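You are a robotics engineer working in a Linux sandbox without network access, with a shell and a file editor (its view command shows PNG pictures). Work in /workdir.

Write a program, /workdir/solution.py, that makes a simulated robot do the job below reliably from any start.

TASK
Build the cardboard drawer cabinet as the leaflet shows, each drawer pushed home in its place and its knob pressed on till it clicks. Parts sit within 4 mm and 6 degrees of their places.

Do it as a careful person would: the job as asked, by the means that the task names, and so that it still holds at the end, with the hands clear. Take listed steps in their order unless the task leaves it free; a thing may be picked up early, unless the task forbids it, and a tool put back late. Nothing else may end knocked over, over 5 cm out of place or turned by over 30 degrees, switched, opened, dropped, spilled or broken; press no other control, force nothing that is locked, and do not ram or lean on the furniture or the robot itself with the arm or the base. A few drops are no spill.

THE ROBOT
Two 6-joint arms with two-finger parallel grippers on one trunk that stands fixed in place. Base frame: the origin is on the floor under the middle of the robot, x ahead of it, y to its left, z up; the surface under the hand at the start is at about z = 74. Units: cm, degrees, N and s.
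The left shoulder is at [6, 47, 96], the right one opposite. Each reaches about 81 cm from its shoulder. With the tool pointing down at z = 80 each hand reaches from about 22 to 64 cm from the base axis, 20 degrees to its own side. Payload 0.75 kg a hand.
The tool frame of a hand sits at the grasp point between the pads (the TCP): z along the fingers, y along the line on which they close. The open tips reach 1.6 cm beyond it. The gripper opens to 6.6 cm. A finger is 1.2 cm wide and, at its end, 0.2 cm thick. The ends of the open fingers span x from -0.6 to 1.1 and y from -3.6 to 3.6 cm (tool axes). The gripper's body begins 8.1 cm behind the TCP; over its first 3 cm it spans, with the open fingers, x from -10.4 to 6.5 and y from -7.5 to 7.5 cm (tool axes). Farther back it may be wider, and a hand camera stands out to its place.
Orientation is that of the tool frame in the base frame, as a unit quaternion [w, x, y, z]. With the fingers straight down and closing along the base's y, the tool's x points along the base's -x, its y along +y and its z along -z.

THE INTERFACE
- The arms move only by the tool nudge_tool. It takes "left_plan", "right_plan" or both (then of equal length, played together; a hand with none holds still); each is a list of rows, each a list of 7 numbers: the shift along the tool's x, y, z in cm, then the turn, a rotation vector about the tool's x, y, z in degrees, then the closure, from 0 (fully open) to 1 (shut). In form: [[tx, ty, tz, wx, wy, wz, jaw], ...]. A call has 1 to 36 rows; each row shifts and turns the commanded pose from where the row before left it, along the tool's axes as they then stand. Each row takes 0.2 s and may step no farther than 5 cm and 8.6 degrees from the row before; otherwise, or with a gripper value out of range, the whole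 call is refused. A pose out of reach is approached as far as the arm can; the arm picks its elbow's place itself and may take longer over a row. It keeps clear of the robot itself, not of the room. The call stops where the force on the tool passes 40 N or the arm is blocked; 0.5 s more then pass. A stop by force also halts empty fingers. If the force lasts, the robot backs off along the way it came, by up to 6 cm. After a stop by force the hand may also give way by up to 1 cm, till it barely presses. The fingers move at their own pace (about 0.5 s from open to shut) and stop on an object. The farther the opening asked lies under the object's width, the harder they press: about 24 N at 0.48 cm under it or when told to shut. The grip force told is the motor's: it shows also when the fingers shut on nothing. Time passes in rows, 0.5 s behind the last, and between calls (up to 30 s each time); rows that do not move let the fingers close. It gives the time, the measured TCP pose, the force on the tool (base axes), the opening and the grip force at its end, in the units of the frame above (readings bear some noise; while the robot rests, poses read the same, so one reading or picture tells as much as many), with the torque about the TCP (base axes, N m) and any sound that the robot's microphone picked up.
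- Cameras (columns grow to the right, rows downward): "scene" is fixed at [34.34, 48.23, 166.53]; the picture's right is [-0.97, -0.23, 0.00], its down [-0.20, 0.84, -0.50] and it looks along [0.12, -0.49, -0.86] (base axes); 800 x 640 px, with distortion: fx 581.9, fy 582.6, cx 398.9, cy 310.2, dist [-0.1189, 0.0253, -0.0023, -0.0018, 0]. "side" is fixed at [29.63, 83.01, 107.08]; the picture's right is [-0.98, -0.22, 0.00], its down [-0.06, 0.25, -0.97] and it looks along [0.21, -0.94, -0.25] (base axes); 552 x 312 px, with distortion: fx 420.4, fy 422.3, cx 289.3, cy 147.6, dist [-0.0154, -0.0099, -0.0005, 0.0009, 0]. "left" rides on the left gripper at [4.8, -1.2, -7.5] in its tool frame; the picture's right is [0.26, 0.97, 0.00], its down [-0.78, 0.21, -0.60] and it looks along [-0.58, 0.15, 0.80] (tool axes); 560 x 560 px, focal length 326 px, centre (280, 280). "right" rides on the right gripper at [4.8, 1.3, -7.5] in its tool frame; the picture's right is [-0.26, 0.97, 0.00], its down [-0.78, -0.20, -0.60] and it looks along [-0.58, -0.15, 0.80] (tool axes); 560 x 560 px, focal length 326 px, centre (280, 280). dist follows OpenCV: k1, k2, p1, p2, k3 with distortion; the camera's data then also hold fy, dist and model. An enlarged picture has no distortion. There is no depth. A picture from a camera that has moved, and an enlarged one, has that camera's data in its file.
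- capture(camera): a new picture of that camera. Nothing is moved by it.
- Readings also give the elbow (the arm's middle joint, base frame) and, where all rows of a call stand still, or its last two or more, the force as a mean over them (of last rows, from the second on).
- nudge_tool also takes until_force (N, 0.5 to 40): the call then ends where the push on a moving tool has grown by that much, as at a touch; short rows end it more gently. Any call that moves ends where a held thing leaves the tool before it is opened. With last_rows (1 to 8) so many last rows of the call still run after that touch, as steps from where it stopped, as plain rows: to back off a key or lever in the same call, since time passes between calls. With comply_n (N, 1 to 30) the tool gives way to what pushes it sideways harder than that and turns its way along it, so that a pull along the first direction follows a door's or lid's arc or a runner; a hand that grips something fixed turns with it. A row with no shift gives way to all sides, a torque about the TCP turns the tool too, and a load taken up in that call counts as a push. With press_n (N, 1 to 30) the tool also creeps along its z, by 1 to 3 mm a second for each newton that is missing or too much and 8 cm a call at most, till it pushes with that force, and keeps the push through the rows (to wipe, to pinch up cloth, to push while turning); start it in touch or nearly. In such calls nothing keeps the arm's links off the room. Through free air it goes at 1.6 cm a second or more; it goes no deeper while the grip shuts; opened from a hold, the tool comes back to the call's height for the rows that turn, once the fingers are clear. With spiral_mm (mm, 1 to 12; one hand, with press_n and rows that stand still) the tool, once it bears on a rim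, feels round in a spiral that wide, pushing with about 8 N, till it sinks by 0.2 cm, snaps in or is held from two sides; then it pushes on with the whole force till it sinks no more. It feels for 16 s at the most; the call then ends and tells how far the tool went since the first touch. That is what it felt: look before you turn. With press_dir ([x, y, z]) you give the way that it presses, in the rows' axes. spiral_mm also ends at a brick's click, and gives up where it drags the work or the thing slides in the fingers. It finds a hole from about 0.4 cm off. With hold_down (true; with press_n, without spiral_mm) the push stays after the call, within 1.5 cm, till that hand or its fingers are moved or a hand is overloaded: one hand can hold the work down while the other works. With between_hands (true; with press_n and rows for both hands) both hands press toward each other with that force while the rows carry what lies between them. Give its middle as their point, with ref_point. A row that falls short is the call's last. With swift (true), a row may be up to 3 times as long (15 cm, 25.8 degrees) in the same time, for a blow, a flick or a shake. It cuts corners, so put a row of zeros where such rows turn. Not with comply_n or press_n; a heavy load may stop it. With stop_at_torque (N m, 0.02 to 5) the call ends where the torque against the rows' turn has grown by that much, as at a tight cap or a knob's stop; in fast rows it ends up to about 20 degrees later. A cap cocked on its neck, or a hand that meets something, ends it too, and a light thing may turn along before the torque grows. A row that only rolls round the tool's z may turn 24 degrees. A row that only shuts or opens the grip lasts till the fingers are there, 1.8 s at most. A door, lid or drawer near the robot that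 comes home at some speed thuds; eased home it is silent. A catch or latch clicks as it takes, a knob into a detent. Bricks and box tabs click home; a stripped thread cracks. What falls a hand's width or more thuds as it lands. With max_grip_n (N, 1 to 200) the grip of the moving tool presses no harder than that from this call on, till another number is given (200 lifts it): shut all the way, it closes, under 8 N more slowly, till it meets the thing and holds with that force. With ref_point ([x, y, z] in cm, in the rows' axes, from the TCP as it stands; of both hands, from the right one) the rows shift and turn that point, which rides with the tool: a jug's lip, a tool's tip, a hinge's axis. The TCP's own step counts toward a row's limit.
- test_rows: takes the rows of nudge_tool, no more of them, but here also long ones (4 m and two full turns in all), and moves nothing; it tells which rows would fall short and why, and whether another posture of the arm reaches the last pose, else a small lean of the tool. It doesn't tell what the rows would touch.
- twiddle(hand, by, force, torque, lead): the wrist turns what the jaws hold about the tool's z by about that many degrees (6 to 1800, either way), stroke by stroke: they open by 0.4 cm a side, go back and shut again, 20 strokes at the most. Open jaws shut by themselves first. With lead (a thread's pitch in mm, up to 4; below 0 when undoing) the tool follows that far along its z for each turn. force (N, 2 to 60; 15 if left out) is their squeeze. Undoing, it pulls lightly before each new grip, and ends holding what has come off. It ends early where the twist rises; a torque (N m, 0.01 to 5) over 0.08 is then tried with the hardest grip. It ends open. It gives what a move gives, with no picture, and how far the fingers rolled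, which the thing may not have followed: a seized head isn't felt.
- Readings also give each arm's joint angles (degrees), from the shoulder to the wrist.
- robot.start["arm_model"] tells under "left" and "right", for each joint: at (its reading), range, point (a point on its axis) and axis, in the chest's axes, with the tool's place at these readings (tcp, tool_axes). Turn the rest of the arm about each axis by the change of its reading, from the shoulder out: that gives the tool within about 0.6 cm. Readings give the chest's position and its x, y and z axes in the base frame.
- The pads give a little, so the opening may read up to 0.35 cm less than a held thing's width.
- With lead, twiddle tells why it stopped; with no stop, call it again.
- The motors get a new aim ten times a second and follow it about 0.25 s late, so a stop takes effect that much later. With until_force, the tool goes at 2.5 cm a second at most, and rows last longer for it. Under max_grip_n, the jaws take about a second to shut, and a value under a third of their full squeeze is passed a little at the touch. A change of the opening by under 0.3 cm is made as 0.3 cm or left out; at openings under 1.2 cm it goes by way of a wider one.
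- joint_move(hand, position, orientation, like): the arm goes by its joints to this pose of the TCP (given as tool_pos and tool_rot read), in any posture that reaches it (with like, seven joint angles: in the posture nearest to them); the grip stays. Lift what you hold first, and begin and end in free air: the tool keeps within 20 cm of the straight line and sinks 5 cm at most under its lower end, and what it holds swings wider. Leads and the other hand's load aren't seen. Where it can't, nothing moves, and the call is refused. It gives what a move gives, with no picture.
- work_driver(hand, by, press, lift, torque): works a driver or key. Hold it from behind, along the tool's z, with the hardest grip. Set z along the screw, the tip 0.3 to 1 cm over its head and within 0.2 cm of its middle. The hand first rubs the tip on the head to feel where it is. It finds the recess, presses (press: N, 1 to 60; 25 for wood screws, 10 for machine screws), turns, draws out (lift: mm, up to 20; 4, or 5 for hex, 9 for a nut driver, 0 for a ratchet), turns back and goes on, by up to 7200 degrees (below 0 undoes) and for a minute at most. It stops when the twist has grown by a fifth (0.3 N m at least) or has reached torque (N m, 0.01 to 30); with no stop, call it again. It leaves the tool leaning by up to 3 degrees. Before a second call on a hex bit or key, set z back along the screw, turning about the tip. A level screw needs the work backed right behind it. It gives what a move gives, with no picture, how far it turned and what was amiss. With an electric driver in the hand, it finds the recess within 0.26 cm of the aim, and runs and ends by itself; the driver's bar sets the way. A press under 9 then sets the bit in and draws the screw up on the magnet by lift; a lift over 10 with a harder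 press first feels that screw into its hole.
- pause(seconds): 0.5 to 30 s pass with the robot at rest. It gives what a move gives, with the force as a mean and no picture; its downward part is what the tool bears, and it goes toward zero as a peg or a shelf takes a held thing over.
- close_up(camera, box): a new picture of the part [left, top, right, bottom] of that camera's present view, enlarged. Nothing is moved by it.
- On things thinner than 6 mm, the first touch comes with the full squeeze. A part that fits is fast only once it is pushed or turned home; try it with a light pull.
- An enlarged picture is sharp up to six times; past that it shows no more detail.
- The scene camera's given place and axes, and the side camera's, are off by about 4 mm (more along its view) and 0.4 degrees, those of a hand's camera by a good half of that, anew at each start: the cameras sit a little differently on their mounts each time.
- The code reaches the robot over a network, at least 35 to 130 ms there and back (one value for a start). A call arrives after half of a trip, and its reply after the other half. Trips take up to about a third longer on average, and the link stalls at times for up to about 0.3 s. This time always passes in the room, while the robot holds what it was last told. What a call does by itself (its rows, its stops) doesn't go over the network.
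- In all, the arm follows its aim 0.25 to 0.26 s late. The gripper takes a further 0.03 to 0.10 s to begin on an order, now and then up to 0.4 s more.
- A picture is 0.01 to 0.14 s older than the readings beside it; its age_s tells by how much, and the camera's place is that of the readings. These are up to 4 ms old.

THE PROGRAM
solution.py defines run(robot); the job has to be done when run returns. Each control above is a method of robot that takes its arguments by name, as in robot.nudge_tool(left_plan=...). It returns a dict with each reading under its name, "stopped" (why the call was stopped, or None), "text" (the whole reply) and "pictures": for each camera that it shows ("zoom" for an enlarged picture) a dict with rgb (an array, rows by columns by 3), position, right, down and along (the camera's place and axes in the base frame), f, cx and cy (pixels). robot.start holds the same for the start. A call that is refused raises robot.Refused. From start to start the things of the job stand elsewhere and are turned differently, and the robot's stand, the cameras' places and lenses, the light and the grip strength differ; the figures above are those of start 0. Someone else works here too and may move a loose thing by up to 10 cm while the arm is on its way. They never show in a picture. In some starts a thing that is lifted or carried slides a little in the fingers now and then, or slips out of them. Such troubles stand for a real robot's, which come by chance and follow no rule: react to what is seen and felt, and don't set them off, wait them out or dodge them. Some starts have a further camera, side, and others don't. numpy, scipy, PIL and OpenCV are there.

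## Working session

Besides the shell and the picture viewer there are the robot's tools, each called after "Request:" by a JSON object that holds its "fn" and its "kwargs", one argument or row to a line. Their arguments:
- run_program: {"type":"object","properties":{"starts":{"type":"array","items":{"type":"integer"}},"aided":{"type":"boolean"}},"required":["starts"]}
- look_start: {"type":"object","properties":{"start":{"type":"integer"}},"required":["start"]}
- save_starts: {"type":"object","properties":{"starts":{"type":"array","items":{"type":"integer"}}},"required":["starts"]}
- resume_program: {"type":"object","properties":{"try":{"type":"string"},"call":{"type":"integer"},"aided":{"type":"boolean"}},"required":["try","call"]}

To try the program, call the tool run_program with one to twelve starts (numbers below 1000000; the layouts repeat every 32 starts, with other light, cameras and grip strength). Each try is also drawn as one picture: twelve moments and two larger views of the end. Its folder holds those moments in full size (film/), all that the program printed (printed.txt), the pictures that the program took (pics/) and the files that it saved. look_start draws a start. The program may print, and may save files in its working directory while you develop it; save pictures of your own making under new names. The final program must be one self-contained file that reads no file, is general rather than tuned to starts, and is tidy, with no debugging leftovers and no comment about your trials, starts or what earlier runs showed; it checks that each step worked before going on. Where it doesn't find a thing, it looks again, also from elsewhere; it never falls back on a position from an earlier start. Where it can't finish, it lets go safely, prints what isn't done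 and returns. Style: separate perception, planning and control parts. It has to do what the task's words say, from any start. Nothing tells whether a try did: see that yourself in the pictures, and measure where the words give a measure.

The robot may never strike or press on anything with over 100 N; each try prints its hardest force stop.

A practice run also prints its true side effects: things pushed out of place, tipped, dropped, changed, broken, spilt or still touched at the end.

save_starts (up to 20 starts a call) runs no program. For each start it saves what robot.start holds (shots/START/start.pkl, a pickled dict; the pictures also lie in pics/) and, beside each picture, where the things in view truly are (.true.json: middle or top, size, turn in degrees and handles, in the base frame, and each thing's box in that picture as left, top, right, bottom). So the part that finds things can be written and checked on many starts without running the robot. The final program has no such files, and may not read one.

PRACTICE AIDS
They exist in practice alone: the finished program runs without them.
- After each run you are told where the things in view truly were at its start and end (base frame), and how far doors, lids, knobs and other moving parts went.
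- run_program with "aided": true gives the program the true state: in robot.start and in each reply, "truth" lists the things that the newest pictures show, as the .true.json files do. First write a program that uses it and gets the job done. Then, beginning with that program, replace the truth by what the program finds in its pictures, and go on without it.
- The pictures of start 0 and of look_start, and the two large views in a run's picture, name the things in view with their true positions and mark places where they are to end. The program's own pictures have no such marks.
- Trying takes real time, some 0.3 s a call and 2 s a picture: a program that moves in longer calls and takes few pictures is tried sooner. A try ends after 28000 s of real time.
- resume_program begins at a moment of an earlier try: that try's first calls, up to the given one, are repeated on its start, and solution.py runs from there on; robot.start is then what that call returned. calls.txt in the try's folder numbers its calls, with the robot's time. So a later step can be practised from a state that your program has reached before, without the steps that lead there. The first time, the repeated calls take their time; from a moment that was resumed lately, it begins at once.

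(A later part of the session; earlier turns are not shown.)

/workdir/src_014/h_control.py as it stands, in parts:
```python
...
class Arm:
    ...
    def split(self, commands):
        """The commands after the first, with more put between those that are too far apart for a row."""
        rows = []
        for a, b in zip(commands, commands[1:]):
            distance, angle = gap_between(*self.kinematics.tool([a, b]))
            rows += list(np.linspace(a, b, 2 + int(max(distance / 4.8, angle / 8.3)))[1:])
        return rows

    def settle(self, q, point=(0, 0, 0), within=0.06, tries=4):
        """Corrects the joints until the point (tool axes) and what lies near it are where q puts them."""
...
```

```bash
cd /workdir; cat src/a_geometry.py src/f_kinematics.py
```

```text
import functools
import heapq
import itertools
import math
from dataclasses import dataclass, field, replace

import cv2
import numpy as np
from scipy import ndimage
from scipy.sparse import csgraph
from scipy.spatial import cKDTree
from scipy.spatial.transform import Rotation

# =============================================================================
# Geometry: poses are 4 x 4 matrices, lengths are in cm
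# =============================================================================

X, Y, Z = np.eye(3)
DEG = math.pi / 180


def unit(v):
    v = np.asarray(v, float)
    return v / np.maximum(np.linalg.norm(v, axis=-1, keepdims=True), 1e-12)


def pose(position=(0, 0, 0), rotation=None):
    T = np.eye(4)
    T[:3, 3] = position
    if rotation is not None:
        T[:3, :3] = rotation
    return T


def shift(x=0.0, y=0.0, z=0.0):
    return pose((x, y, z))


def rotation(vector):
    return cv2.Rodrigues(np.asarray(vector, float))[0]


def rotation_vector(R):
    return Rotation.from_matrix(R[..., :3, :3]).as_rotvec()


def turn(axis, degrees):
    return pose(rotation=rotation(np.asarray(axis, float) * degrees * DEG))


def inverse(T):
    out = np.zeros_like(T)
    out[..., :3, :3] = np.swapaxes(T[..., :3, :3], -1, -2)
    out[..., :3, 3] = -np.einsum("...ji,...j->...i", T[..., :3, :3], T[..., :3, 3])
    out[..., 3, 3] = 1
    return out


def apply(T, points):
    return np.asarray(points, float) @ T[:3, :3].T + T[:3, 3]


def moved(T, step):
    """T after a small step (shift, rotation vector) along its own axes."""
    return T @ pose(step[:3], rotation(step[3:]))


def step_between(A, B):
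    """The step along A's axes that leads to B."""
    D = inverse(A) @ B
    return np.concatenate([D[..., :3, 3], rotation_vector(D)], axis=-1)


def gap_between(A, B):
    """Distance (cm) and angle (degrees) between two poses."""
    step = step_between(A, B)
    return np.linalg.norm(step[:3]), np.linalg.norm(step[3:]) / DEG


def blend(A, B, share):
    return moved(A, share * step_between(A, B))


def lifted(T, vector):
    """T shifted along the world's axes."""
    return pose(vector) @ T


def heading(vector):
    return math.degrees(math.atan2(vector[1], vector[0]))


def direction(degrees):
    return np.array([math.cos(degrees * DEG), math.sin(degrees * DEG), 0.0])


def flat_pose(x, y, z, yaw):
    return shift(x, y, z) @ turn(Z, yaw)


def frame(position, z_axis, y_axis):
    z_axis = unit(z_axis)
    x_axis = unit(np.cross(y_axis, z_axis))
    return pose(position, np.column_stack([x_axis, np.cross(z_axis, x_axis), z_axis]))


def cross_matrix(v):
    return np.array([[0, -v[2], v[1]], [v[2], 0, -v[0]], [-v[1], v[0], 0.0]])


def step_map(T):
    """Maps a step along the axes of A to the same motion as a step of A @ T."""
    Rt = T[:3, :3].T
    return np.block([[Rt, -Rt @ cross_matrix(T[:3, 3])], [np.zeros((3, 3)), Rt]])


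def tone(rgb):
    """Brightness and two colour ratios, as logarithms."""
    rgb = np.asarray(rgb, np.float32)
    r, g, b = np.moveaxis(np.log(rgb + 16), -1, 0)
    return np.stack([np.log(rgb.mean(-1) + 12), 1.3 * (r - g), (r + g) / 2 - b], axis=-1)


def shaded(paints, shade):
    """The tones of paints in so much shade (a logarithm); shade also makes them warmer."""
    shade = np.asarray(shade, np.float32)[..., None]
    return tone(paints * np.exp(-shade)) + np.clip(shade / 0.8, 0, 1) * np.float32([0, 0.08, 0.135])


@dataclass
class Solid:
    """A convex piece with a paint for each face. Of a round one only the outline shows as an edge."""

    vertices: np.ndarray
    faces: list
    paints: list
    round: bool = False

    def placed(self, T):
        return Solid(apply(T, self.vertices), self.faces, self.paints, self.round)


FLUTES = (128, 100, 66)


def fluted(board, axis):
    """Marks a board's two faces across the axis as cut edges, whose pattern has no one colour."""
    across = [np.ptp(board.vertices[face, axis]) == 0 for face in board.faces]
    return replace(board, paints=[FLUTES if cut else paint for cut, paint in zip(across, board.paints)])


def loft(rings, paint, round=False, ends=None):
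    """A solid through rings of points; ends is another paint for the faces of the first and the last ring."""
    n, m = len(rings[0]), len(rings)
    faces = [list(range(n)), list(range((m - 1) * n, m * n))]
    for k, i in itertools.product(range(m - 1), range(n)):
        j = (i + 1) % n
        faces.append([k * n + i, k * n + j, (k + 1) * n + j, (k + 1) * n + i])
    return Solid(np.concatenate(rings).astype(float), faces, [ends or paint] * 2 + [paint] * (len(faces) - 2), round)


def prism(outline, axis, span, paint, ends=None):
    """The outline (in the two other axes, in their order) drawn out along an axis."""
    return loft([np.insert(np.array(outline, float), axis, w, axis=1) for w in span], paint, ends=ends)


def box(xs, ys, zs, paint, ends=None):
    return prism([(xs[0], ys[0]), (xs[1], ys[0]), (xs[1], ys[1]), (xs[0], ys[1])], 2, zs, paint, ends)


def lathe(profile, paint, sides=20):
    """A body of revolution about z from (radius, height) pairs."""
    a = np.arange(sides) * 2 * math.pi / sides
    swell = 2 / (1 + math.cos(math.pi / sides))
    rings = [np.column_stack([swell * r * np.cos(a), swell * r * np.sin(a), np.full(sides, h)]) for r, h in profile]
    return loft(rings, paint, round=True)


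class Shape:
    """A rigid thing made of convex pieces, with its face planes and edges."""

    def __init__(self, solids):
        self.solids = solids
        planes, first, paints, ends, sides, creases = [], [], [], [], [], []
        for solid in solids:
            first.append(len(planes))
            paints += solid.paints
            V, middle, owner = solid.vertices, solid.vertices.mean(0), {}
            for face in solid.faces:
                P = V[face]
                normal = unit(np.cross(P, np.roll(P, -1, 0)).sum(0))
                normal *= np.sign(normal @ (P[0] - middle))
                planes.append([*normal, -normal @ P.mean(0)])
                for i, j in zip(face, face[1:] + face[:1]):
                    other = owner.pop((min(i, j), max(i, j)), None)
                    if other is None:
                        owner[min(i, j), max(i, j)] = normal
                    else:
                        ends.append([V[i], V[j]])
                        sides.append([normal, other])
                        creases.append(not solid.round or normal @ other < 0.4)
        self.planes, self.first, self.paints = np.array(planes), np.array(first), np.array(paints, np.float32)
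        self.ends, self.sides, self.creases = np.array(ends), np.array(sides), np.array(creases)
        self.vertices = np.concatenate([s.vertices for s in solids])
        self.low, self.high = self.vertices.min(0), self.vertices.max(0)
        self.middle = (self.low + self.high) / 2
        self.radius = np.linalg.norm(self.vertices - self.middle, axis=1).max()
        self.plain = np.any(self.paints != FLUTES, axis=1)
        self.planes32 = self.planes.astype(np.float32)

    def cast(self, origin, rays, shrink=0.0):
        """For rays origin + t * ray: the t of the first hit (inf for none) and the plane hit."""
        reach = np.full(len(rays), np.inf)
        plane = np.zeros(len(rays), int)
        to_middle = self.middle - origin
        along = rays @ to_middle / np.einsum("ij,ij->i", rays, rays)
        near = np.flatnonzero(np.linalg.norm(rays * along[:, None] - to_middle, axis=1) < self.radius + abs(shrink))
        if len(near) == 0:
            return reach, plane
        height = (self.planes[:, :3] @ origin + self.planes[:, 3] + shrink).astype(np.float32)
        rate = self.planes32[:, :3] @ rays[near].T.astype(np.float32)
        rate[np.abs(rate) < 1e-7] = 1e-7
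        t = -height[:, None] / rate
        entry, leave = np.where(rate < 0, t, -np.inf), np.where(rate > 0, t, np.inf)
        t_in, t_out = np.maximum.reduceat(entry, self.first), np.minimum.reduceat(leave, self.first)
        best = np.where((t_in < t_out) & (t_out > 0), t_in, np.inf).min(0)
        reach[near], plane[near] = best, np.argmax(entry == best, axis=0)
        return reach, plane

    def clearance(self, points):
        """A lower bound of each point's distance from the shape; below 0 inside it."""
        height = self.planes32[:, :3] @ points.T.astype(np.float32) + self.planes32[:, 3:]
        return np.maximum.reduceat(height, self.first).min(0)
from b_parts import *  # dev

# =============================================================================
# The arms' kinematics
# Joint angles (radians) count alike for both arms: waist, shoulder, elbow,
# forearm roll, wrist pitch, wrist roll.
# =============================================================================

UPPER_ARM, UPPER_BEND, FOREARM, HAND_LENGTH = 30.594, 11.31 * DEG, 30.0, 19.95
JOINT_LOW = np.array([-120, -95, 24, -168, -100, -170]) * DEG
JOINT_HIGH = np.array([120, 68, 170, 168, 110, 170]) * DEG
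TOOL_IN_WRIST = np.array([[0, 0, 1], [0, 1, 0], [-1, 0, 0.0]])


def about(axis, angles):
    """Rotation matrices about the x (0), y (1) or z (2) axis."""
    c, s = np.cos(angles), np.sin(angles)
    i, j = (axis + 1) % 3, (axis + 2) % 3
    R = np.zeros((*np.shape(angles), 3, 3))
    R[..., axis, axis], R[..., i, i], R[..., j, j], R[..., i, j], R[..., j, i] = 1, c, c, -s, s
    return R


class Kinematics:
    def __init__(self, side, start):
        self.shoulder = np.array(start["chest position"]) + start["arm_model"][side]["point"][1]
        self.signs = np.array([-1, 1, 1, -1, 1, -1]) if side == "left" else np.ones(6)

    def from_reading(self, angles):
        return np.delete(angles, 2) * self.signs * DEG

    def chain(self, q):
        """The tool's pose, and a point on each joint's axis with that axis."""
        q = np.asarray(q, float)
        waist = about(2, q[..., 0])
        lean = q[..., 1] + UPPER_BEND
        elbow = self.shoulder + UPPER_ARM * (waist[..., 0] * np.sin(lean)[..., None] + Z * np.cos(lean)[..., None])
        fore = waist @ about(1, q[..., 1] + q[..., 2] - math.pi / 2)
        wrist = elbow + FOREARM * fore[..., 0]
        rolled = fore @ about(0, q[..., 3])
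        pitched = rolled @ about(1, q[..., 4])
        T = np.zeros((*q.shape[:-1], 4, 4))
        T[..., :3, :3], T[..., :3, 3], T[..., 3, 3] = pitched @ about(0, q[..., 5]) @ TOOL_IN_WRIST, wrist + HAND_LENGTH * pitched[..., 0], 1
        base = np.broadcast_to(self.shoulder, elbow.shape)
        points = np.stack([base, base, elbow, wrist, wrist, wrist], axis=-2)
        axes = np.stack([waist[..., 2], waist[..., 1], waist[..., 1], fore[..., 0], rolled[..., 1], pitched[..., 0]], axis=-2)
        return T, points, axes

    def tool(self, q):
        return self.chain(q)[0]

    def jacobian(self, q):
        """How each joint steps the tool along the tool's own axes."""
        T, points, axes = self.chain(q)
        return np.vstack([(np.cross(axes, T[:3, 3] - points) @ T[:3, :3]).T, (axes @ T[:3, :3]).T])

    def solve(self, T, flipped=False):
        """Joint angles for tool poses, with the wrist bent down or (flipped) up; nan out of reach."""
        wrist = T[..., :3, 3] - HAND_LENGTH * T[..., :3, 2] - self.shoulder
        out, span = np.hypot(wrist[..., 0], wrist[..., 1]), np.linalg.norm(wrist, axis=-1)
        with np.errstate(invalid="ignore"):
            bend = np.arccos((span**2 - UPPER_ARM**2 - FOREARM**2) / (2 * UPPER_ARM * FOREARM))
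        lean = np.arctan2(out, wrist[..., 2]) - np.arctan2(FOREARM * np.sin(bend), UPPER_ARM + FOREARM * np.cos(bend))
        waist = np.arctan2(wrist[..., 1], wrist[..., 0])
        fore = about(2, waist) @ about(1, lean + bend - math.pi / 2)
        W = np.swapaxes(fore, -1, -2) @ T[..., :3, :3] @ TOOL_IN_WRIST.T
        s = np.where(flipped, -1.0, 1.0)
        roll, spin = np.arctan2(s * W[..., 1, 0], -s * W[..., 2, 0]), np.arctan2(s * W[..., 0, 1], s * W[..., 0, 2])
        return np.stack([waist, lean - UPPER_BEND, bend + UPPER_BEND, roll, s * np.arccos(W[..., 0, 0].clip(-1, 1)), spin], axis=-1)

    def nearest(self, T, like):
        """The solution for one pose that lies nearest to the given angles."""
        both = np.array([self.solve(T), self.solve(T, True)])
        both = like + (both - like + math.pi) % (2 * math.pi) - math.pi
        return both[np.argmin(np.nan_to_num(np.abs(both - like).sum(1), nan=99))]

    def refine(self, q, T, elbow):
        """The angles near the coarsely read q that agree best with the read tool pose and elbow."""
        tool, points, axes = self.chain(q)
        swing = np.cross(axes, points[2] - points).T * [1, 1, 0, 0, 0, 0]
        weights = np.array([1, 1, 1, 30, 30, 30, 0, 0, 0] if elbow is None else [1, 1, 1, 8, 8, 8, 0.2, 0.2, 0.2])
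        J = np.vstack([self.jacobian(q), swing]) * weights[:, None]
        miss = np.concatenate([step_between(tool, T), np.zeros(3) if elbow is None else elbow - points[2]]) * weights
        return q + np.linalg.solve(J.T @ J + (1 if elbow is None else 16) * np.eye(6), J.T @ miss)

    def bodies(self, q, opening):
        """The shapes of the arm, each with its pose; the hand comes first."""
        T, points, axes = self.chain(q)
        links = [(LINK_SHAPE, frame(a, b - a, axes[1])) for a, b in (points[1:3], points[2:4])]
        return [(hand_shape(round(opening, 1)), T), *links, (CAMERA_SHAPE, T)]
```

```bash
cd /workdir; ls dev; cat dev/rm.py; cat dev/sum.sh; cat dev/seg.sh; ls runs/014_start5 | head -60
```

```text
__pycache__
a7.py
a7b.py
a8.py
a9.py
c6.py
col.pkl
col1.py
col2.py
col3.py
e6.py
ed.py
fake.py
g2.py
g3.py
g4.py
g_drawer.py
g_finger.py
g_plinth.py
gfit.py
hooks.py
l6.py
log.txt
m1.py
meas.py
mm.py
p6.pkl
p6.py
pl9.py
plot.py
rm.py
s1.py
s2.py
s3.py
s4.py
seg.sh
simple.py
site1.py
site2.py
sum.sh
surv.py
t1.py
t2.py
t3.py
tm.py
tm2.py
tm3.py
wb.py
why.py
"""replay a saved measure: rm.py run file"""
import sys,glob,json; sys.path.insert(0,'/workdir/dev'); sys.path.insert(0,'/workdir/src')
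import hooks, l_job as M, numpy as np, cv2
def restore(run,f):
    f=glob.glob('/workdir/runs/%s/m/%s*'%(run,f))[0]
    eyes,views,thing,lw=hooks.load(M,None,f)
    for v in views:
        p=glob.glob('/workdir/runs/%s/pics/%03d_*.png'%(run,v.call))[0]; v.rgb=np.ascontiguousarray(cv2.imread(p)[:,:,::-1])
    return eyes,views,thing,lw
#!/bin/bash
# summary of a run log
grep -E "^==|SETBACK|route|END|STOP|Error" runs/$1/log.txt | cut -c1-${2:-170} | awk '{k=$0; sub(/t=[0-9]+.*/,"",k); sub(/[0-9.]+s$/,"",k); if(k==p){n++}else{if(n)print "   (x" n " more)"; n=0; print}; p=k}'
#!/bin/bash
# seg.sh run from to : first sight of each thing in each picture
awk "/$2/{f=1} f{print} f&&/$3/&&!/$2/{exit}" runs/$1/log.txt | awk '/^   #/{k=$1 $3; if(seen[k]++) next} {print}' | cut -c1-${4:-130} | grep -v " -- " | sed 's/ wide//'
calls.txt
ck_back.pkl
ck_blue_drawer.pkl
ck_deck.pkl
ck_green_drawer.pkl
ck_lower_wall_1.pkl
ck_lower_wall_2.pkl
ck_lower_wall_3.pkl
ck_red_drawer.pkl
ck_roof.pkl
ck_set_plinth.pkl
ck_upper_wall_1.pkl
ck_upper_wall_2.pkl
ck_upper_wall_3.pkl
ck_upper_wall_4.pkl
ck_yellow_drawer.pkl
film
film.png
log.txt
m
o
pics
printed.txt
settle.txt
solution.py
```

```bash
cd /workdir; cat src/c_edges.py
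```

```text
from f_kinematics import *  # dev

# =============================================================================
# Perception, part 1: fitting a known shape to the edges in a picture
# =============================================================================


def white_balance(rgb, earlier):
    """Gains that give the lit table its own colour. A camera keeps its cast, so its earlier gains (which this adds to) decide the hue."""
    rgb = rgb[::4, ::4].reshape(-1, 3).astype(np.float32)
    tones = tone(rgb)
    table = rgb[(tones[:, 1] < -0.18) & (tones[:, 1] > -0.68) & (np.abs(tones[:, 2] + 0.05) < 0.25) & (rgb[:, 1] > 85)]
    shows_table = len(table) > 0.015 * len(rgb)
    if shows_table:
        earlier.append(np.float32(TEAL) / np.median(table[table[:, 1] >= np.median(table[:, 1])], axis=0))
    gains = np.float32(earlier or [(1, 1, 1)])
    hues = gains / gains[:, 1:2]
    hue = np.median(hues, axis=0)
    return hue * (gains[-1, 1] if shows_table and np.abs(hues[-1] - hue).max() < 0.08 else np.median(gains[:, 1]))


class View:
    """A picture without distortion. Beside the given pose of the camera it keeps the believed one, and the arms' shapes."""

    def __init__(self, picture, camera, earlier_gains):
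        self.camera = camera
        u, _, vt = np.linalg.svd(np.column_stack([picture["right"], picture["down"], picture["along"]]))
        self.given = pose(picture["position"], u @ vt)
        self.pose, self.arms = self.given, []
        self.f, self.centre = float(picture["f"]), np.array([picture["cx"], picture["cy"]]) - 0.5
        self.rgb = np.ascontiguousarray(picture["rgb"])
        self.size = np.array(self.rgb.shape[1::-1])
        self.distortion = np.zeros(5) if picture.get("dist") is None else np.array(picture["dist"], float)
        if self.distortion.any():
            K = np.array([[self.f, 0, self.centre[0]], [0, self.f, self.centre[1]], [0, 0, 1]])
            lens = K.copy()
            lens[1, 1] = picture.get("fy", self.f)
            maps = cv2.initUndistortRectifyMap(lens, self.distortion, None, K, tuple(self.size), cv2.CV_32FC1)
            self.rgb = cv2.remap(self.rgb, *maps, cv2.INTER_CUBIC, borderMode=cv2.BORDER_REPLICATE)
        self.gains, self.levels = white_balance(self.rgb, earlier_gains), []

    def level(self, n):
        """The picture's tones at 1 / 2**n of its size."""
        if not self.levels:
            self.levels.append(tone(cv2.GaussianBlur(self.rgb * self.gains, (0, 0), 0.8)))
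        while len(self.levels) <= n:
            self.levels.append(cv2.pyrDown(self.levels[-1]))
        return self.levels[n]

    def project(self, points):
        """Pixels of points that are given in the camera's axes."""
        return self.f * points[..., :2] / np.maximum(points[..., 2:], 0.1) + self.centre

    def project_distorted(self, points):
        """The same in the picture as the camera gives it."""
        xy = points[..., :2] / np.maximum(points[..., 2:], 0.1)
        r2 = np.minimum((xy**2).sum(-1, keepdims=True), 1.0)
        return self.f * xy * (1 + self.distortion[0] * r2 + self.distortion[1] * r2**2) + self.centre

    def rays(self, pixels):
        xy = (np.asarray(pixels, float) - self.centre) / self.f
        return np.concatenate([xy, np.ones_like(xy[..., :1])], axis=-1)

    def inside(self, pixels, margin=2):
        return np.all((pixels >= margin) & (pixels <= self.size - 1 - margin), axis=-1)

    def shows(self, thing):
        """The share of a thing's corners that lie within the picture."""
        seen = apply(inverse(self.pose) @ thing.pose, thing.shape.vertices)
        return np.mean(self.inside(self.project(seen)) & (seen[:, 2] > 2))


def hidden(points, blockers, shrink=0.02):
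    """Which points (camera axes) lie behind one of the (shape, pose in the camera) pairs."""
    covered = np.zeros(len(points), bool)
    for shape, T in blockers:
        back = inverse(T)
        covered |= shape.cast(back[:3, 3], points @ back[:3, :3].T, shrink)[0] < 1
    return covered


@dataclass
class Outline:
    """Points on the visible edges of a shape, and how a step of the shape moves them across."""

    points: np.ndarray
    pixels: np.ndarray
    normals: np.ndarray
    slopes: np.ndarray
    spacing: float


def showing_edges(shape, eye):
    facing = np.einsum("esk,ek->es", shape.sides, eye - shape.ends[:, 0]) > 0
    return np.flatnonzero(np.where(shape.creases, facing.any(1), facing[:, 0] != facing[:, 1]))


def outline_of(view, shape, T, blockers=(), count=500, spacing=4.0):
    edges = showing_edges(shape, inverse(T)[:3, 3])
    ends = apply(T, shape.ends[edges])
    ahead = (ends[..., 2] > 0.5).any(1)
    edges, ends = edges[ahead], ends[ahead]
    lengths = np.minimum(np.linalg.norm(np.diff(view.project(ends), axis=1)[:, 0], axis=1), 3 * view.size.max())
    spacing = max(spacing, lengths.sum() / (4 * count))
    n = np.floor(lengths / spacing + 0.6).astype(int)
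    edge = np.repeat(edges, n)
    share = (np.arange(n.sum()) - np.repeat(np.cumsum(n) - n, n) + 0.5) / np.repeat(n, n)
    run = shape.ends[edge, 1] - shape.ends[edge, 0]
    points = shape.ends[edge, 0] + share[:, None] * run
    seen = apply(T, points)
    keep = np.flatnonzero((seen[:, 2] > 1) & view.inside(view.project(seen), 4))
    keep = keep[~hidden(seen[keep], [(shape, T), *blockers])]
    if len(keep) > count:
        keep, spacing = keep[np.linspace(0, len(keep) - 1, count).astype(int)], spacing * len(keep) / count
    points, seen, run = points[keep], seen[keep], run[keep] @ T[:3, :3].T
    tangents = unit(run[:, :2] - seen[:, :2] * (run[:, 2] / seen[:, 2])[:, None])
    normals = np.column_stack([-tangents[:, 1], tangents[:, 0]])
    push = np.column_stack([normals, -(normals * seen[:, :2]).sum(1) / seen[:, 2]]) * (view.f / seen[:, 2:])
    push = push @ T[:3, :3]
    return Outline(points, view.project(seen), normals, np.hstack([push, np.cross(points, push)]), spacing)


def render(view, pixels, scene):
    """Paint (nan where nothing is known), normal in the base frame and depth of the nearest thing at each pixel."""
    rays = view.rays(pixels.reshape(-1, 2))
    nearest, paints = np.full(len(rays), np.inf), np.full((len(rays), 3), np.nan, np.float32)
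    normals = np.zeros((len(rays), 3))
    for shape, T in scene:
        back = inverse(T)
        reach, plane = shape.cast(back[:3, 3], rays @ back[:3, :3].T)
        front = np.flatnonzero((reach < nearest) & (reach > 0))
        nearest[front], paints[front] = reach[front], np.where(shape.plain[:, None], shape.paints, np.nan)[plane[front]]
        normals[front] = shape.planes[plane[front], :3] @ (view.pose @ T)[:3, :3].T
    size = pixels.shape[:-1]
    return paints.reshape(*size, 3), normals.reshape(*size, 3), np.minimum(nearest, 1e4).reshape(size)


@dataclass
class Peaks:
    """For each outline point the edges found across it (offset in pixels, strength from 0 to 1), and its worth."""

    offsets: np.ndarray
    strengths: np.ndarray
    worth: np.ndarray


def edge_peaks(view, outline, scene, level, reach, keep):
    """Looks across each outline point for edges with the tones that the scene would have on both sides."""
    taps = np.array([-2.2, -1.1, -0.25, 0.25, 1.1, 2.2])
    paints, facing, depth = render(view, outline.pixels[:, None] + 2**level * taps[:, None] * outline.normals[:, None], scene)
    wanted = shaded(paints, 0.75 * (1 - np.maximum(facing[..., 2], -0.4)))
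    jumps = np.nan_to_num(np.linalg.norm(np.diff(wanted, axis=1), axis=2)) + 0.4 * np.diff(np.isnan(wanted[..., 0]), axis=1)
    jumps += 0.15 * np.linalg.norm(np.diff(facing, axis=1), axis=2) + 0.12 * (np.abs(np.diff(depth, axis=1)) > 0.3 + 0.01 * 2**level * depth[:, 1:])
    jumps *= [0.4, 1, 1, 1, 0.4]
    bias = jumps @ (taps[1:] + taps[:-1]) / 2 / (jumps.sum(1) + 1e-6)
    worth = np.minimum(jumps.sum(1) / 0.45, 1) * np.minimum(2.5 * jumps[:, 2] / (jumps.sum(1) + 1e-6), 1)
    low, high = (wanted[:, 0] + wanted[:, 1]) / 2, (wanted[:, 4] + wanted[:, 5]) / 2

    across = np.arange(-reach - 2, reach + 3, dtype=np.float32)
    normals = outline.normals.astype(np.float32)
    line = (outline.pixels / 2**level + bias[:, None] * normals).astype(np.float32)[:, None] + across[:, None] * normals[:, None]
    along = normals[:, None, ::-1] * np.float32([1, -1])
    image = view.level(level)
    rows = [cv2.remap(image, line + np.float32(d) * along, None, cv2.INTER_LINEAR, borderMode=cv2.BORDER_REPLICATE) for d in (-3, -1.5, 0, 1.5, 3)]
    profile = sum(rows) / len(rows)
    slope = np.linalg.norm(profile[:, 2:] - profile[:, :-2], axis=2) / 2
    sideways = np.linalg.norm(rows[3] + rows[4] - rows[0] - rows[1], axis=2)[:, 2:-2] / 9
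    before, here, after = slope[:, :-2], slope[:, 1:-1], slope[:, 2:]
    clean = np.maximum(here - 0.7 * sideways, 0) ** 2
    strength = np.where((here > before) & (here >= after), clean / (clean + 0.02**2), 0)
    offset = across[2:-2] + 0.5 * (before - after) / np.minimum(before - 2 * here + after, -1e-9)

    seen_low, seen_high = profile[:, :-4], profile[:, 4:]
    change, due = seen_high - seen_low, np.nan_to_num(high - low)[:, None]
    known = np.isfinite(high - low)[:, :1]
    due_colour = np.linalg.norm(due[..., 1:], axis=2)
    wrong = known * (np.linalg.norm(change[..., 1:] - 0.8 * due[..., 1:], axis=2) / (0.12 + 0.3 * due_colour + 0.12 * np.abs(change[..., 0]))) ** 2
    wrong += 8 * np.minimum(due[..., 0] ** 2, 0.3) * (change[..., 0] * due[..., 0] < 0) / (1 + 4 * due_colour)
    for seen, side in ((seen_low, low), (seen_high, high)):
        miss = np.nan_to_num(np.linalg.norm(seen[..., 1:] - side[:, None, 1:], axis=2))
        wrong += (np.maximum(miss - 0.2 - 0.3 * np.nan_to_num(np.linalg.norm(side[:, None, 1:], axis=2)), 0) / 0.2) ** 2
    strength *= 0.06 + 0.94 * np.exp(-0.5 * wrong)
    best = np.argsort(-strength, axis=1)[:, :keep]
    return Peaks(np.take_along_axis(offset, best, 1).clip(-reach - 1, reach + 1), np.take_along_axis(strength, best, 1), worth)


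@dataclass
class Fit:
    """A shape's pose in the camera's axes, with what the edges alone tell about it.
    The support is the share of its outline that lies on edges; the merit is the length that does, less some that doesn't."""

    pose: np.ndarray
    information: np.ndarray
    pull: np.ndarray
    support: float
    count: int
    merit: float = 0.0

    def evidence(self, T, noise):
        """Information and pull on a step from T, allowing for so much further noise."""
        soften = np.linalg.inv(np.eye(6) + self.information @ noise)
        return soften @ self.information, soften @ (self.pull + self.information @ step_between(T, self.pose))


def climb(slopes, peaks, steps, mean, stiffness, widths, weight):
    """Improves several guesses of the step at once, over ever narrower edges."""
    for width in widths:
        miss = peaks.offsets[None] - (steps @ slopes.T)[:, :, None]
        likely = peaks.strengths[None] * np.exp(-0.5 * (miss / width) ** 2)
        total = likely.sum(2)
        trust = weight * peaks.worth / (total + 0.15) / width**2
        information = np.einsum("gn,ni,nj->gij", total * trust, slopes, slopes, optimize=True)
        pull = ((likely * miss).sum(2) * trust) @ slopes
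        change = np.linalg.solve(information + stiffness, (pull + (mean - steps) @ stiffness)[..., None])[..., 0]
        steps = steps + change
    off = steps - mean
    merit = weight * np.log1p(likely.max(2) / 0.15) @ peaks.worth - 0.5 * np.einsum("gi,ij,gj->g", off, stiffness, off)
    return steps, merit, information, pull - np.einsum("gij,gj->gi", information, change), likely.max(2)


def best_guesses(slopes, peaks, reach, mean, covariance, rng, count):
    """Draws steps from the prior and returns distinct ones that put most of the outline on edges."""
    pick = np.linspace(0, len(slopes) - 1, min(len(slopes), 160)).astype(int)
    slopes, offsets, strengths = slopes[pick], peaks.offsets[pick], peaks.strengths[pick]
    grid = np.arange(-reach - 6, reach + 7)
    table = (strengths[:, :, None] * np.exp(-0.5 * ((offsets[:, :, None] - grid) / 1.8) ** 2)).max(1)
    table = (np.log1p(table / 0.3) * peaks.worth[pick, None]).astype(np.float32)
    table -= 0.5 * ndimage.uniform_filter1d(table, 15, axis=1)
    root = np.linalg.cholesky(covariance + 1e-12 * np.eye(6))
    white = rng.normal(size=(2500, 6)) * rng.uniform(0.3, 1.6, (2500, 1))
    white[0] = 0
    for spread in (0.3, 0.12, None):
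        moves = ((mean + white @ root.T) @ slopes.T).astype(np.float32)
        cells = np.clip(np.rint(moves - grid[0]), 0, len(grid) - 1).astype(int)
        merit = table[np.arange(len(slopes)), cells].mean(1) - 0.003 * (white**2).sum(1)
        chosen = []
        for i in np.argsort(-merit)[:300]:
            if not chosen or np.sqrt(((moves[chosen] - moves[i]) ** 2).mean(1)).min() > 1.2:
                chosen.append(i)
                if len(chosen) == (20 if spread else count):
                    break
        white = white[chosen]
        if spread:
            white = np.concatenate([white, np.repeat(white, 50, 0) + spread * rng.normal(size=(50 * len(white), 6))])
    return mean + white @ root.T


def fit_shape(view, shape, prior, covariance, blockers=(), search=True):
    """The pose near the prior (camera axes; covariance along the shape's axes) at which shape and picture agree best."""
    rng = np.random.default_rng(1)
    stiffness = np.linalg.inv(covariance + 1e-10 * np.eye(6))
    T, doubt, level = prior, covariance, None
    for _ in range(7):
        outline = outline_of(view, shape, T, blockers, spacing=3.0)
        n = len(outline.points)
        if n < 12:
            return Fit(prior, np.zeros((6, 6)), np.zeros(6), 0.0, n)
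        spread = 3 * np.sqrt(np.percentile(np.einsum("ni,ij,nj->n", outline.slopes, doubt, outline.slopes), 80))
        first, last = level is None, level == 0
        extent = np.ptp(outline.pixels, axis=0).max()
        coarsest = int(np.clip(np.log2(max(extent, 1) / 45), 0, 3))
        level = int(np.clip(np.ceil(np.log2(max(spread, 1) / 24)), 0, coarsest)) if first else max(level - 1, 0)
        reach = int(np.clip(spread / 2**level, 4, 60))
        peaks = edge_peaks(view, outline, [(shape, T), *blockers], level, reach, min(3 + reach // 4, 12))
        slopes, mean = outline.slopes / 2**level, step_between(T, prior)
        weight = min(1.0, 60 / n)
        if search and not last and reach > 4:
            steps = best_guesses(slopes, peaks, reach, mean * first, doubt, rng, 8)
        else:
            steps = np.zeros((1, 6))
        widths = (1.0, 0.8, 0.7, 0.7) if last else (2.0, 1.6, 1.3, 1.0, 1.0, 0.8, 0.8)
        steps, merit, information, pull, hits = climb(slopes, peaks, steps, mean, stiffness, widths, weight)
        k = np.argmax(merit)
        T = moved(T, steps[k])
        if last:
            break
        doubt = np.linalg.inv(stiffness + information[k] * 2.0 / (weight * n * 3))
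    merit = (hits[k] - 0.4) @ peaks.worth * outline.spacing * apply(T, shape.middle)[2] / view.f
    return Fit(T, information[k], pull[k], float(hits[k] @ peaks.worth / (peaks.worth.sum() + 1)), int(peaks.worth.sum()), merit)
```

```bash
cd /workdir; head -12 runs/014_start5/calls.txt | cut -c1-200; wc -l runs/014_start5/calls.txt; ls runs/014_start5/pics | head -8; ls runs/014_start5/pics | wc -l; grep "^==" runs/014_start5/log.txt; tail -3 runs/014_start5/calls.txt | cut -c1-200; du -sh runs; df -h /workdir | tail -1
```

```text
1 4.4 s nudge_tool
2 6.6 s nudge_tool
3 6.6 s close_up
4 6.7 s close_up
5 6.8 s close_up
6 36.9 s close_up
7 37.0 s close_up
8 42.2 s nudge_tool
9 42.2 s capture
10 44.6 s nudge_tool
11 44.7 s capture
12 49.0 s nudge_tool
808 runs/014_start5/calls.txt
000_left.json
000_left.png
000_right.json
000_right.png
000_scene.json
000_scene.png
000_side.json
000_side.png
706
== set_plinth t=84 call=35 real=284
== back t=152 call=62 real=369
== lower wall 1 t=228 call=120 real=496
== lower wall 2 t=263 call=152 real=561
== lower wall 3 t=315 call=204 real=655
== deck t=381 call=260 real=765
== upper wall 1 t=450 call=313 real=924
== upper wall 2 t=488 call=348 real=1005
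== upper wall 3 t=524 call=379 real=1075
== upper wall 4 t=604 call=453 real=1234
== roof t=680 call=505 real=1365
== blue drawer t=783 call=573 real=1568
== green drawer t=867 call=630 real=1758
== red drawer t=936 call=676 real=1883
== yellow drawer t=991 call=707 real=1985
806 1234.1 s capture
807 1244.4 s nudge_tool
808 1244.5 s capture
3.1G	runs
/dev/vda        252G  4.9G   77G   6% /
```

```bash
cd /workdir; ls runs/014_start5/pics | grep png | sed -n '5,16p;340,353p' | tr '\n' ' '; grep -c -E "capture|close_up" runs/014_start5/calls.txt; ls runs/014_start5/o | tail -2; sed -n '570,576p' runs/014_start5/calls.txt; cat dev/ed.py; cat dev/t3.py | head -40; cat dev/fake.py
```

```text
004_zoom.png 005_zoom.png 006_zoom.png 007_zoom.png 009_zoom.png 012_left.png 014_left.png 017_left.png 019_left.png 022_left.png 024_left.png 028_right.png 837_right.png 839_zoom.png 840_zoom.png 841_zoom.png 842_zoom.png 844_right.png 846_right.png 848_right.png 850_right.png 853_right.png 855_right.png 857_right.png 859_right.png 861_right.png 349
348.jpg
349.jpg
570 783.4 s capture
571 783.5 s capture
572 783.6 s close_up
573 783.6 s close_up
574 790.2 s nudge_tool
575 790.3 s capture
576 792.1 s nudge_tool
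def sub(f,a,b,n=1):
    f=f if f.startswith('/') else '/workdir/src/'+f
    s=open(f).read(); assert a in s,(f,a); open(f,'w').write(s.replace(a,b,n))
def cut(f,a,b,new=''):
    f=f if f.startswith('/') else '/workdir/src/'+f
    s=open(f).read(); i=s.index(a); j=len(s) if b is None else s.index(b,i); open(f,'w').write(s[:i]+new+s[j:])
from surv import *
from l_job import *
import hooks
w,st=world_of(5); views,truth,_=load(RUNS[6]); w.table=Table(); w.table.take(views); P=Planner(w)
w.plinth.local=flat_pose(50,-5,74,270)
for y in (-24,-30,-36,-42,-48): w.add(KNOB,shift(30,y,74.6),spread(.1,1))
for pl in LEAFLET:
    th=[x for x in w.things if x.kind is pl.kind and x.loose][-1]
    t=time.time(); r=P.route_to_place(th,pl); t1=time.time()
    s=r[-1].strokes[0]; o=P.other(s.hand); T=w.plinth.pose@pose(s.entry[2])@s.part; q=P.watching(o,s,th,T)
    eye=None if q is None else (o.arm.kinematics.tool(q)@w.mounts[o.side])[:3,3]
    print(pl.name,describe(r),'%.1fs %.1fs'%(t1-t,time.time()-t1),None if q is None else (eye-apply(T,th.shape.middle)).round())
    if q is not None: o.arm.q=q
    if pl.kind is ROOF:
        h=r[0].strokes[0].hand; h.load=th; th.reset(h,inverse(r[0].strokes[0].grasp.pose),spread(.1,1)); t=time.time(); print('show',P.showing(h,'scene')/DEG,time.time()-t); h.load=None
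    th.reset(w.plinth,pl.pose,spread(.1,1)); th.place=pl
"""offline world from truth"""
import sys,pickle,json,time
sys.path.insert(0,'/workdir/src')
from h_control import *
np.set_printoptions(linewidth=200,suppress=True,precision=2)
class FakeRobot:
    def __init__(s,start): s.start=start
def truth_pose(t):
    n=t['name']; T=flat_pose(*t['centre'],t['yaw'])
    if 'plinth' in n: return PLINTH,T@shift(z=-1.7)
    if 'wall' in n: return WALL,T
    if 'back' in n: return BACK,T@turn(Z,90)
    if 'deck' in n: return DECK,T@shift(0,-DECK_SHIFT,-.5)
    if 'roof' in n: return ROOF,T@shift(z=-1)
    k=DRAWERS[n.split()[1]]
    if t['tilt']>45: return k,flat_pose(*t['centre'][:2],t['foot_top_z'][0],t['yaw'])@k.rests[1]
    return k,T@shift(z=3.8)@turn(X,-90)
def world_of(s):
    st=pickle.load(open(f'/workdir/shots/{s}/start.pkl','rb')); tr=json.load(open(f'/workdir/shots/{s}/pics/000_scene.true.json'))['things']
    r=FakeRobot(st); arms={h:Arm(r,h) for h in('left','right')}; w=World(arms,st)
    for t in tr: w.add(*truth_pose(t),spread(.1,1))
    w.table=Table()
    w.table.take([View(st['pictures'][c],c) for c in st['pictures']])
    return w,st
def describe(route):
    if route is None: return 'NONE'
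    def g(s):
        T=s.hand.arm.kinematics.tool(s.angles[1]); return '%s w%.2f tilt%d c%.1f%s'%(s.hand.side[0],s.grasp.width,np.degrees(np.arccos(-T[2,2])),s.cost,'F' if s.angles[1,4]<0 else '')
    return ' | '.join(st.action+' '+','.join(g(s) for s in st.strokes)+(str(apply(st.strokes[0].part,[0,0,0]).round()) if st.action in('hand over','put down') else '') for st in route)
if __name__=='__main__':
    w,st=world_of(int(sys.argv[1])); P=Planner(w); S=flat_pose(41,-7.5,74,230+90)
    w.table.bare[30:110,130:170]=True
    for y in (-24,-30,-36,-42,-48): w.add(KNOB,shift(30,y,74.6),spread(.1,1))
    t=time.time(); print('plinth',describe(P.route_to_rest(w.plinth,S)),'%.1fs'%(time.time()-t)); w.plinth.local=S
    for pl in LEAFLET:
        th=[x for x in w.things if x.kind is pl.kind and x.loose][-1]
        t=time.time(); r=P.route_to_place(th,pl); print(pl.name,describe(r),'%.1fs'%(time.time()-t))
        th.reset(w.plinth,pl.pose,spread(.1,1)); th.place=pl
```

View /workdir/start0/pics/000_scene.png

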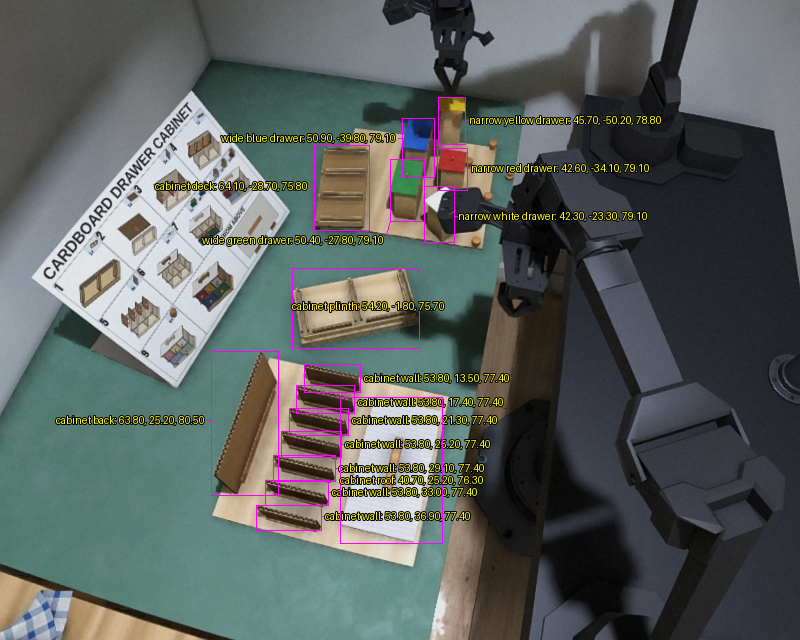

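```bash
cd /workdir; sed -n '/^class Table/,$p' src/e_search.py; grep -n "^def \|^class \|    def " src/e1_search.py; sed -n '/def find_all/,$p' src/e1_search.py | head -50; grep -h "found" runs/014_start*/log.txt | grep -c knob
```

```text
class Table:
    """A map of where the table's top is known to be bare."""

    CELL, CORNER, SIZE = 0.5, np.array([10.0, -80.0]), (140, 300)

    def __init__(self):
        self.cells = np.moveaxis(np.indices(self.SIZE), 0, -1) * self.CELL + self.CORNER
        self.bare = np.zeros(self.SIZE, bool)
        self.right = -60.0

    def take(self, views):
        """Marks what the views show of the table's own colour."""
        for view in views:
            points = apply(inverse(view.pose), np.pad(self.cells, ((0, 0), (0, 0), (0, 1)), constant_values=TABLE_TOP))
            pixels = view.project(points).astype(np.float32)
            seen = is_teal(cv2.remap(view.level(0), pixels, None, cv2.INTER_LINEAR)) & view.inside(pixels) & (points[..., 2] > 5)
            self.bare |= ndimage.binary_opening(seen, iterations=2)
        self.right = min(self.right, self.cells[0, self.bare.sum(0) > 20, 1].min(initial=0))

    def index(self, points):
        return tuple(np.clip(np.rint((points[..., :2] - self.CORNER) / self.CELL).astype(int), 0, np.array(self.SIZE) - 1).T)

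    def is_bare(self, points):
        return self.bare[self.index(points)]

    def footprint(self, shape, T):
        mask = np.zeros(self.SIZE, np.uint8)
        cv2.fillConvexPoly(mask, cv2.convexHull(np.column_stack(self.index(apply(T, shape.vertices))[::-1]).astype(np.int32)), 1)
        return mask > 0

    def room_at(self, obstacles):
        """For each cell how far it is from anything but bare table."""
        free = self.bare.copy()
        for shape, T in obstacles:
            free &= ~self.footprint(shape, T)
        return ndimage.distance_transform_edt(free) * self.CELL

    def free_spots(self, obstacles, radius):
        room = self.room_at(obstacles)
        good = (room > radius) & (self.cells[..., 0] < 62) & (np.abs(self.cells[..., 1]) < 55)
        spots = []
        for spot in self.cells[good][np.argsort(-room[good], kind="stable")]:
            if all(np.linalg.norm(spot - other) > 6 for other in spots):
                spots.append(spot)
        return spots[:14]


GOOD_SUPPORT, GOOD_COLOUR, FEWEST_POINTS = 0.3, 0.3, 20


def colour_miss(seen, paints):
    """How deep in shade a paint would be to look as bright as the seen tone, and by how many spreads its hue then differs."""
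    shade = np.log(paints.mean(-1) / np.maximum(np.exp(seen[..., 0]) - 12, 4))
    wanted = shaded(paints, shade)[..., 1:]
    scatter = 0.05 + 0.04 * shade.clip(0, 1) + 0.07 * np.linalg.norm(wanted, axis=-1)
    return shade, np.linalg.norm(seen[..., 1:] - wanted, axis=-1) / scatter, scatter


def likeness(seen, paints):
    """From 0 to 1, how well tones agree with paints in any light or shade."""
    shade, miss, _ = colour_miss(seen, paints)
    return np.exp(-0.5 * ((miss / 1.8) ** 2 + (np.minimum(shade + 0.45, 0) / 0.25) ** 2 + (np.maximum(shade - 1.9, 0) / 0.4) ** 2))


def in_the_way(shape, T, bodies):
    """Those of the bodies (camera axes) that may show in front of, behind or beside the shape."""
    def cone(shape, T):
        middle = apply(T, shape.middle)
        return unit(middle), math.asin(shape.radius / np.linalg.norm(middle)) if shape.radius < np.linalg.norm(middle) else math.pi

    axis, width = cone(shape, T)
    cones = [cone(*body) for body in bodies]
    return [body for body, (other, angle) in zip(bodies, cones) if math.acos(np.clip(axis @ other, -1, 1)) < width + angle + 0.03]


def colour_agreement(view, shape, T, blockers):
    """How well the picture has the shape's paints where the shape would show; the worst paint counts."""
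    corners = view.project(apply(T, shape.vertices))
    low, high = corners.min(0).clip(0, view.size - 1), corners.max(0).clip(0, view.size - 1)
    pixels = np.stack(np.meshgrid(*np.linspace(low, high, 32).T), axis=-1).reshape(-1, 2)
    rays, back = view.rays(pixels), inverse(T)
    reach, plane = shape.cast(back[:3, 3], rays @ back[:3, :3].T)
    shows = np.flatnonzero(np.isfinite(reach) & shape.plain[plane])
    shows = shows[~hidden(rays[shows] * reach[shows, None], blockers)]
    if len(shows) < 8:
        return 0.5
    paints = shape.paints[plane[shows]]
    agreement = likeness(view.level(0)[tuple(pixels[shows].astype(int).T[::-1])], paints)
    _, group, sizes = np.unique(paints[:, 1], return_inverse=True, return_counts=True)
    return float(1 - ((sizes - np.bincount(group, agreement)) / np.maximum(sizes, 25)).max())
8:def sphere_points(count):
18:class Sketches:
22:    def __init__(self, shape):
30:    def spread_over(self, items):
33:    def faces(self, eye):
46:    def outline(self, eye):
56:def paint_density(seen, paints, lit):
58:    def bell(x, middle, width):
66:def edge_maps(tones):
75:class Evidence:
78:    def __init__(self, view, bodies):
88:    def explain(self, bodies):
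98:    def ratio(self, paint, lit):
104:    def cells(self, points, poses):
111:    def score(self, shape, poses, count):
131:class Find:
142:def has_room(model, T, bodies):
155:class Search:
156:    def __init__(self, views, bodies):
160:    def explain(self, shape, T):
165:    def score(self, shape, poses, count=SKETCH_POINTS):
170:    def may_hold(self, points):
175:    def guesses(self, shape, rest, low, high, count):
182:        def poses(states):
187:        def ranked(states, points):
190:        def distinct(states, count):
212:    def verify(self, model, T):
214:        def closeness(view):
240:    def find(self, model, low, high):
252:    def find_all(self, models, low, high):
    def find_all(self, models, low, high):
        """Yields as many of the models as can be found, the clearest first; each one found helps to find the rest."""
        models = list(models)
        while finds := [find for model in dict.fromkeys(models) if (find := self.find(model, low, high))]:
            finds.sort(key=lambda find: -find.merit / find.model.shape.radius)
            for find in finds:
                if find is finds[0] or (find.merit > 5 * find.model.shape.radius and has_room(find.model, find.pose, self.bodies)):
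                    models.remove(find.model)
                    self.explain(find.model.shape, find.pose)
                    yield find
20
```

```bash
cd /workdir; cat > /tmp/s.py <<'E'
import re,glob,numpy as np
np.set_printoptions(linewidth=200,suppress=True,precision=2)
R=[]
for f in glob.glob('runs/014_*/settle.txt'):
    for l in open(f):
        v=[np.array(x.split(),float) for x in re.findall(r'\[([^\]]*)\]',l)]
        R.append(v)
R=np.array(R); e0,e,c,s=R.transpose(1,0,2)
for j in range(6):
    print('joint',j)
    for lo,hi in((0,.03),(.03,.06),(.06,.12),(.12,.25),(.25,.5),(.5,9)):
        m=(abs(e0[:,j])>=lo)&(abs(e0[:,j])<hi)
        if m.sum()>5:
            x=e[m,j]*np.sign(e0[m,j]+1e-9); print('   e0 %.2f-%.2f n%3d  after: mean %.2f sd %.2f med|e| %.2f  unmoved %.2f'%(lo,hi,m.sum(),x.mean(),x.std(),np.median(abs(x)),np.mean(abs(e[m,j]-e0[m,j])<.015)))
E
python /tmp/s.py; sed -n 200,212p runs/014_start5/settle.txt | cut -d' ' -f1,2,3- | cut -c1-170
```

```text
joint 0
   e0 0.00-0.03 n132  after: mean 0.01 sd 0.04 med|e| 0.02  unmoved 0.44
   e0 0.03-0.06 n149  after: mean 0.01 sd 0.06 med|e| 0.04  unmoved 0.38
   e0 0.06-0.12 n143  after: mean -0.01 sd 0.10 med|e| 0.06  unmoved 0.22
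   e0 0.12-0.25 n 90  after: mean 0.01 sd 0.10 med|e| 0.07  unmoved 0.14
   e0 0.25-0.50 n 21  after: mean -0.02 sd 0.11 med|e| 0.07  unmoved 0.00
joint 1
   e0 0.00-0.03 n 63  after: mean 0.02 sd 0.12 med|e| 0.06  unmoved 0.21
   e0 0.03-0.06 n 49  after: mean -0.02 sd 0.14 med|e| 0.06  unmoved 0.14
   e0 0.06-0.12 n127  after: mean -0.02 sd 0.15 med|e| 0.08  unmoved 0.15
   e0 0.12-0.25 n174  after: mean 0.03 sd 0.16 med|e| 0.12  unmoved 0.14
   e0 0.25-0.50 n100  after: mean 0.03 sd 0.19 med|e| 0.14  unmoved 0.03
   e0 0.50-9.00 n 23  after: mean 0.05 sd 0.33 med|e| 0.20  unmoved 0.00
joint 2
   e0 0.00-0.03 n 25  after: mean -0.01 sd 0.27 med|e| 0.11  unmoved 0.04
   e0 0.03-0.06 n 40  after: mean -0.03 sd 0.33 med|e| 0.11  unmoved 0.12
   e0 0.06-0.12 n 84  after: mean -0.05 sd 0.22 med|e| 0.10  unmoved 0.07
   e0 0.12-0.25 n142  after: mean -0.02 sd 0.27 med|e| 0.15  unmoved 0.07
   e0 0.25-0.50 n161  after: mean -0.00 sd 0.39 med|e| 0.23  unmoved 0.04
   e0 0.50-9.00 n 84  after: mean -0.04 sd 0.38 med|e| 0.32  unmoved 0.02
joint 3
   e0 0.00-0.03 n 49  after: mean -0.01 sd 0.14 med|e| 0.10  unmoved 0.10
   e0 0.03-0.06 n 70  after: mean 0.00 sd 0.18 med|e| 0.11  unmoved 0.14
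   e0 0.06-0.12 n106  after: mean 0.02 sd 0.21 med|e| 0.12  unmoved 0.15
   e0 0.12-0.25 n162  after: mean 0.02 sd 0.22 med|e| 0.15  unmoved 0.06
   e0 0.25-0.50 n112  after: mean -0.08 sd 0.33 med|e| 0.15  unmoved 0.02
   e0 0.50-9.00 n 37  after: mean -0.11 sd 0.53 med|e| 0.29  unmoved 0.00
joint 4
   e0 0.00-0.03 n 43  after: mean 0.01 sd 0.23 med|e| 0.08  unmoved 0.07
   e0 0.03-0.06 n 47  after: mean 0.04 sd 0.28 med|e| 0.11  unmoved 0.09
   e0 0.06-0.12 n 85  after: mean -0.01 sd 0.25 med|e| 0.13  unmoved 0.08
   e0 0.12-0.25 n161  after: mean -0.03 sd 0.24 med|e| 0.14  unmoved 0.07
   e0 0.25-0.50 n149  after: mean -0.07 sd 0.31 med|e| 0.19  unmoved 0.05
   e0 0.50-9.00 n 51  after: mean -0.15 sd 0.32 med|e| 0.22  unmoved 0.00
joint 5
   e0 0.00-0.03 n 35  after: mean -0.04 sd 0.26 med|e| 0.12  unmoved 0.06
   e0 0.03-0.06 n 56  after: mean 0.09 sd 0.23 med|e| 0.13  unmoved 0.16
   e0 0.06-0.12 n 94  after: mean 0.09 sd 0.21 med|e| 0.14  unmoved 0.09
   e0 0.12-0.25 n162  after: mean 0.13 sd 0.23 med|e| 0.17  unmoved 0.06
   e0 0.25-0.50 n134  after: mean 0.12 sd 0.35 med|e| 0.23  unmoved 0.04
   e0 0.50-9.00 n 55  after: mean -0.08 sd 0.51 med|e| 0.25  unmoved 0.00
```

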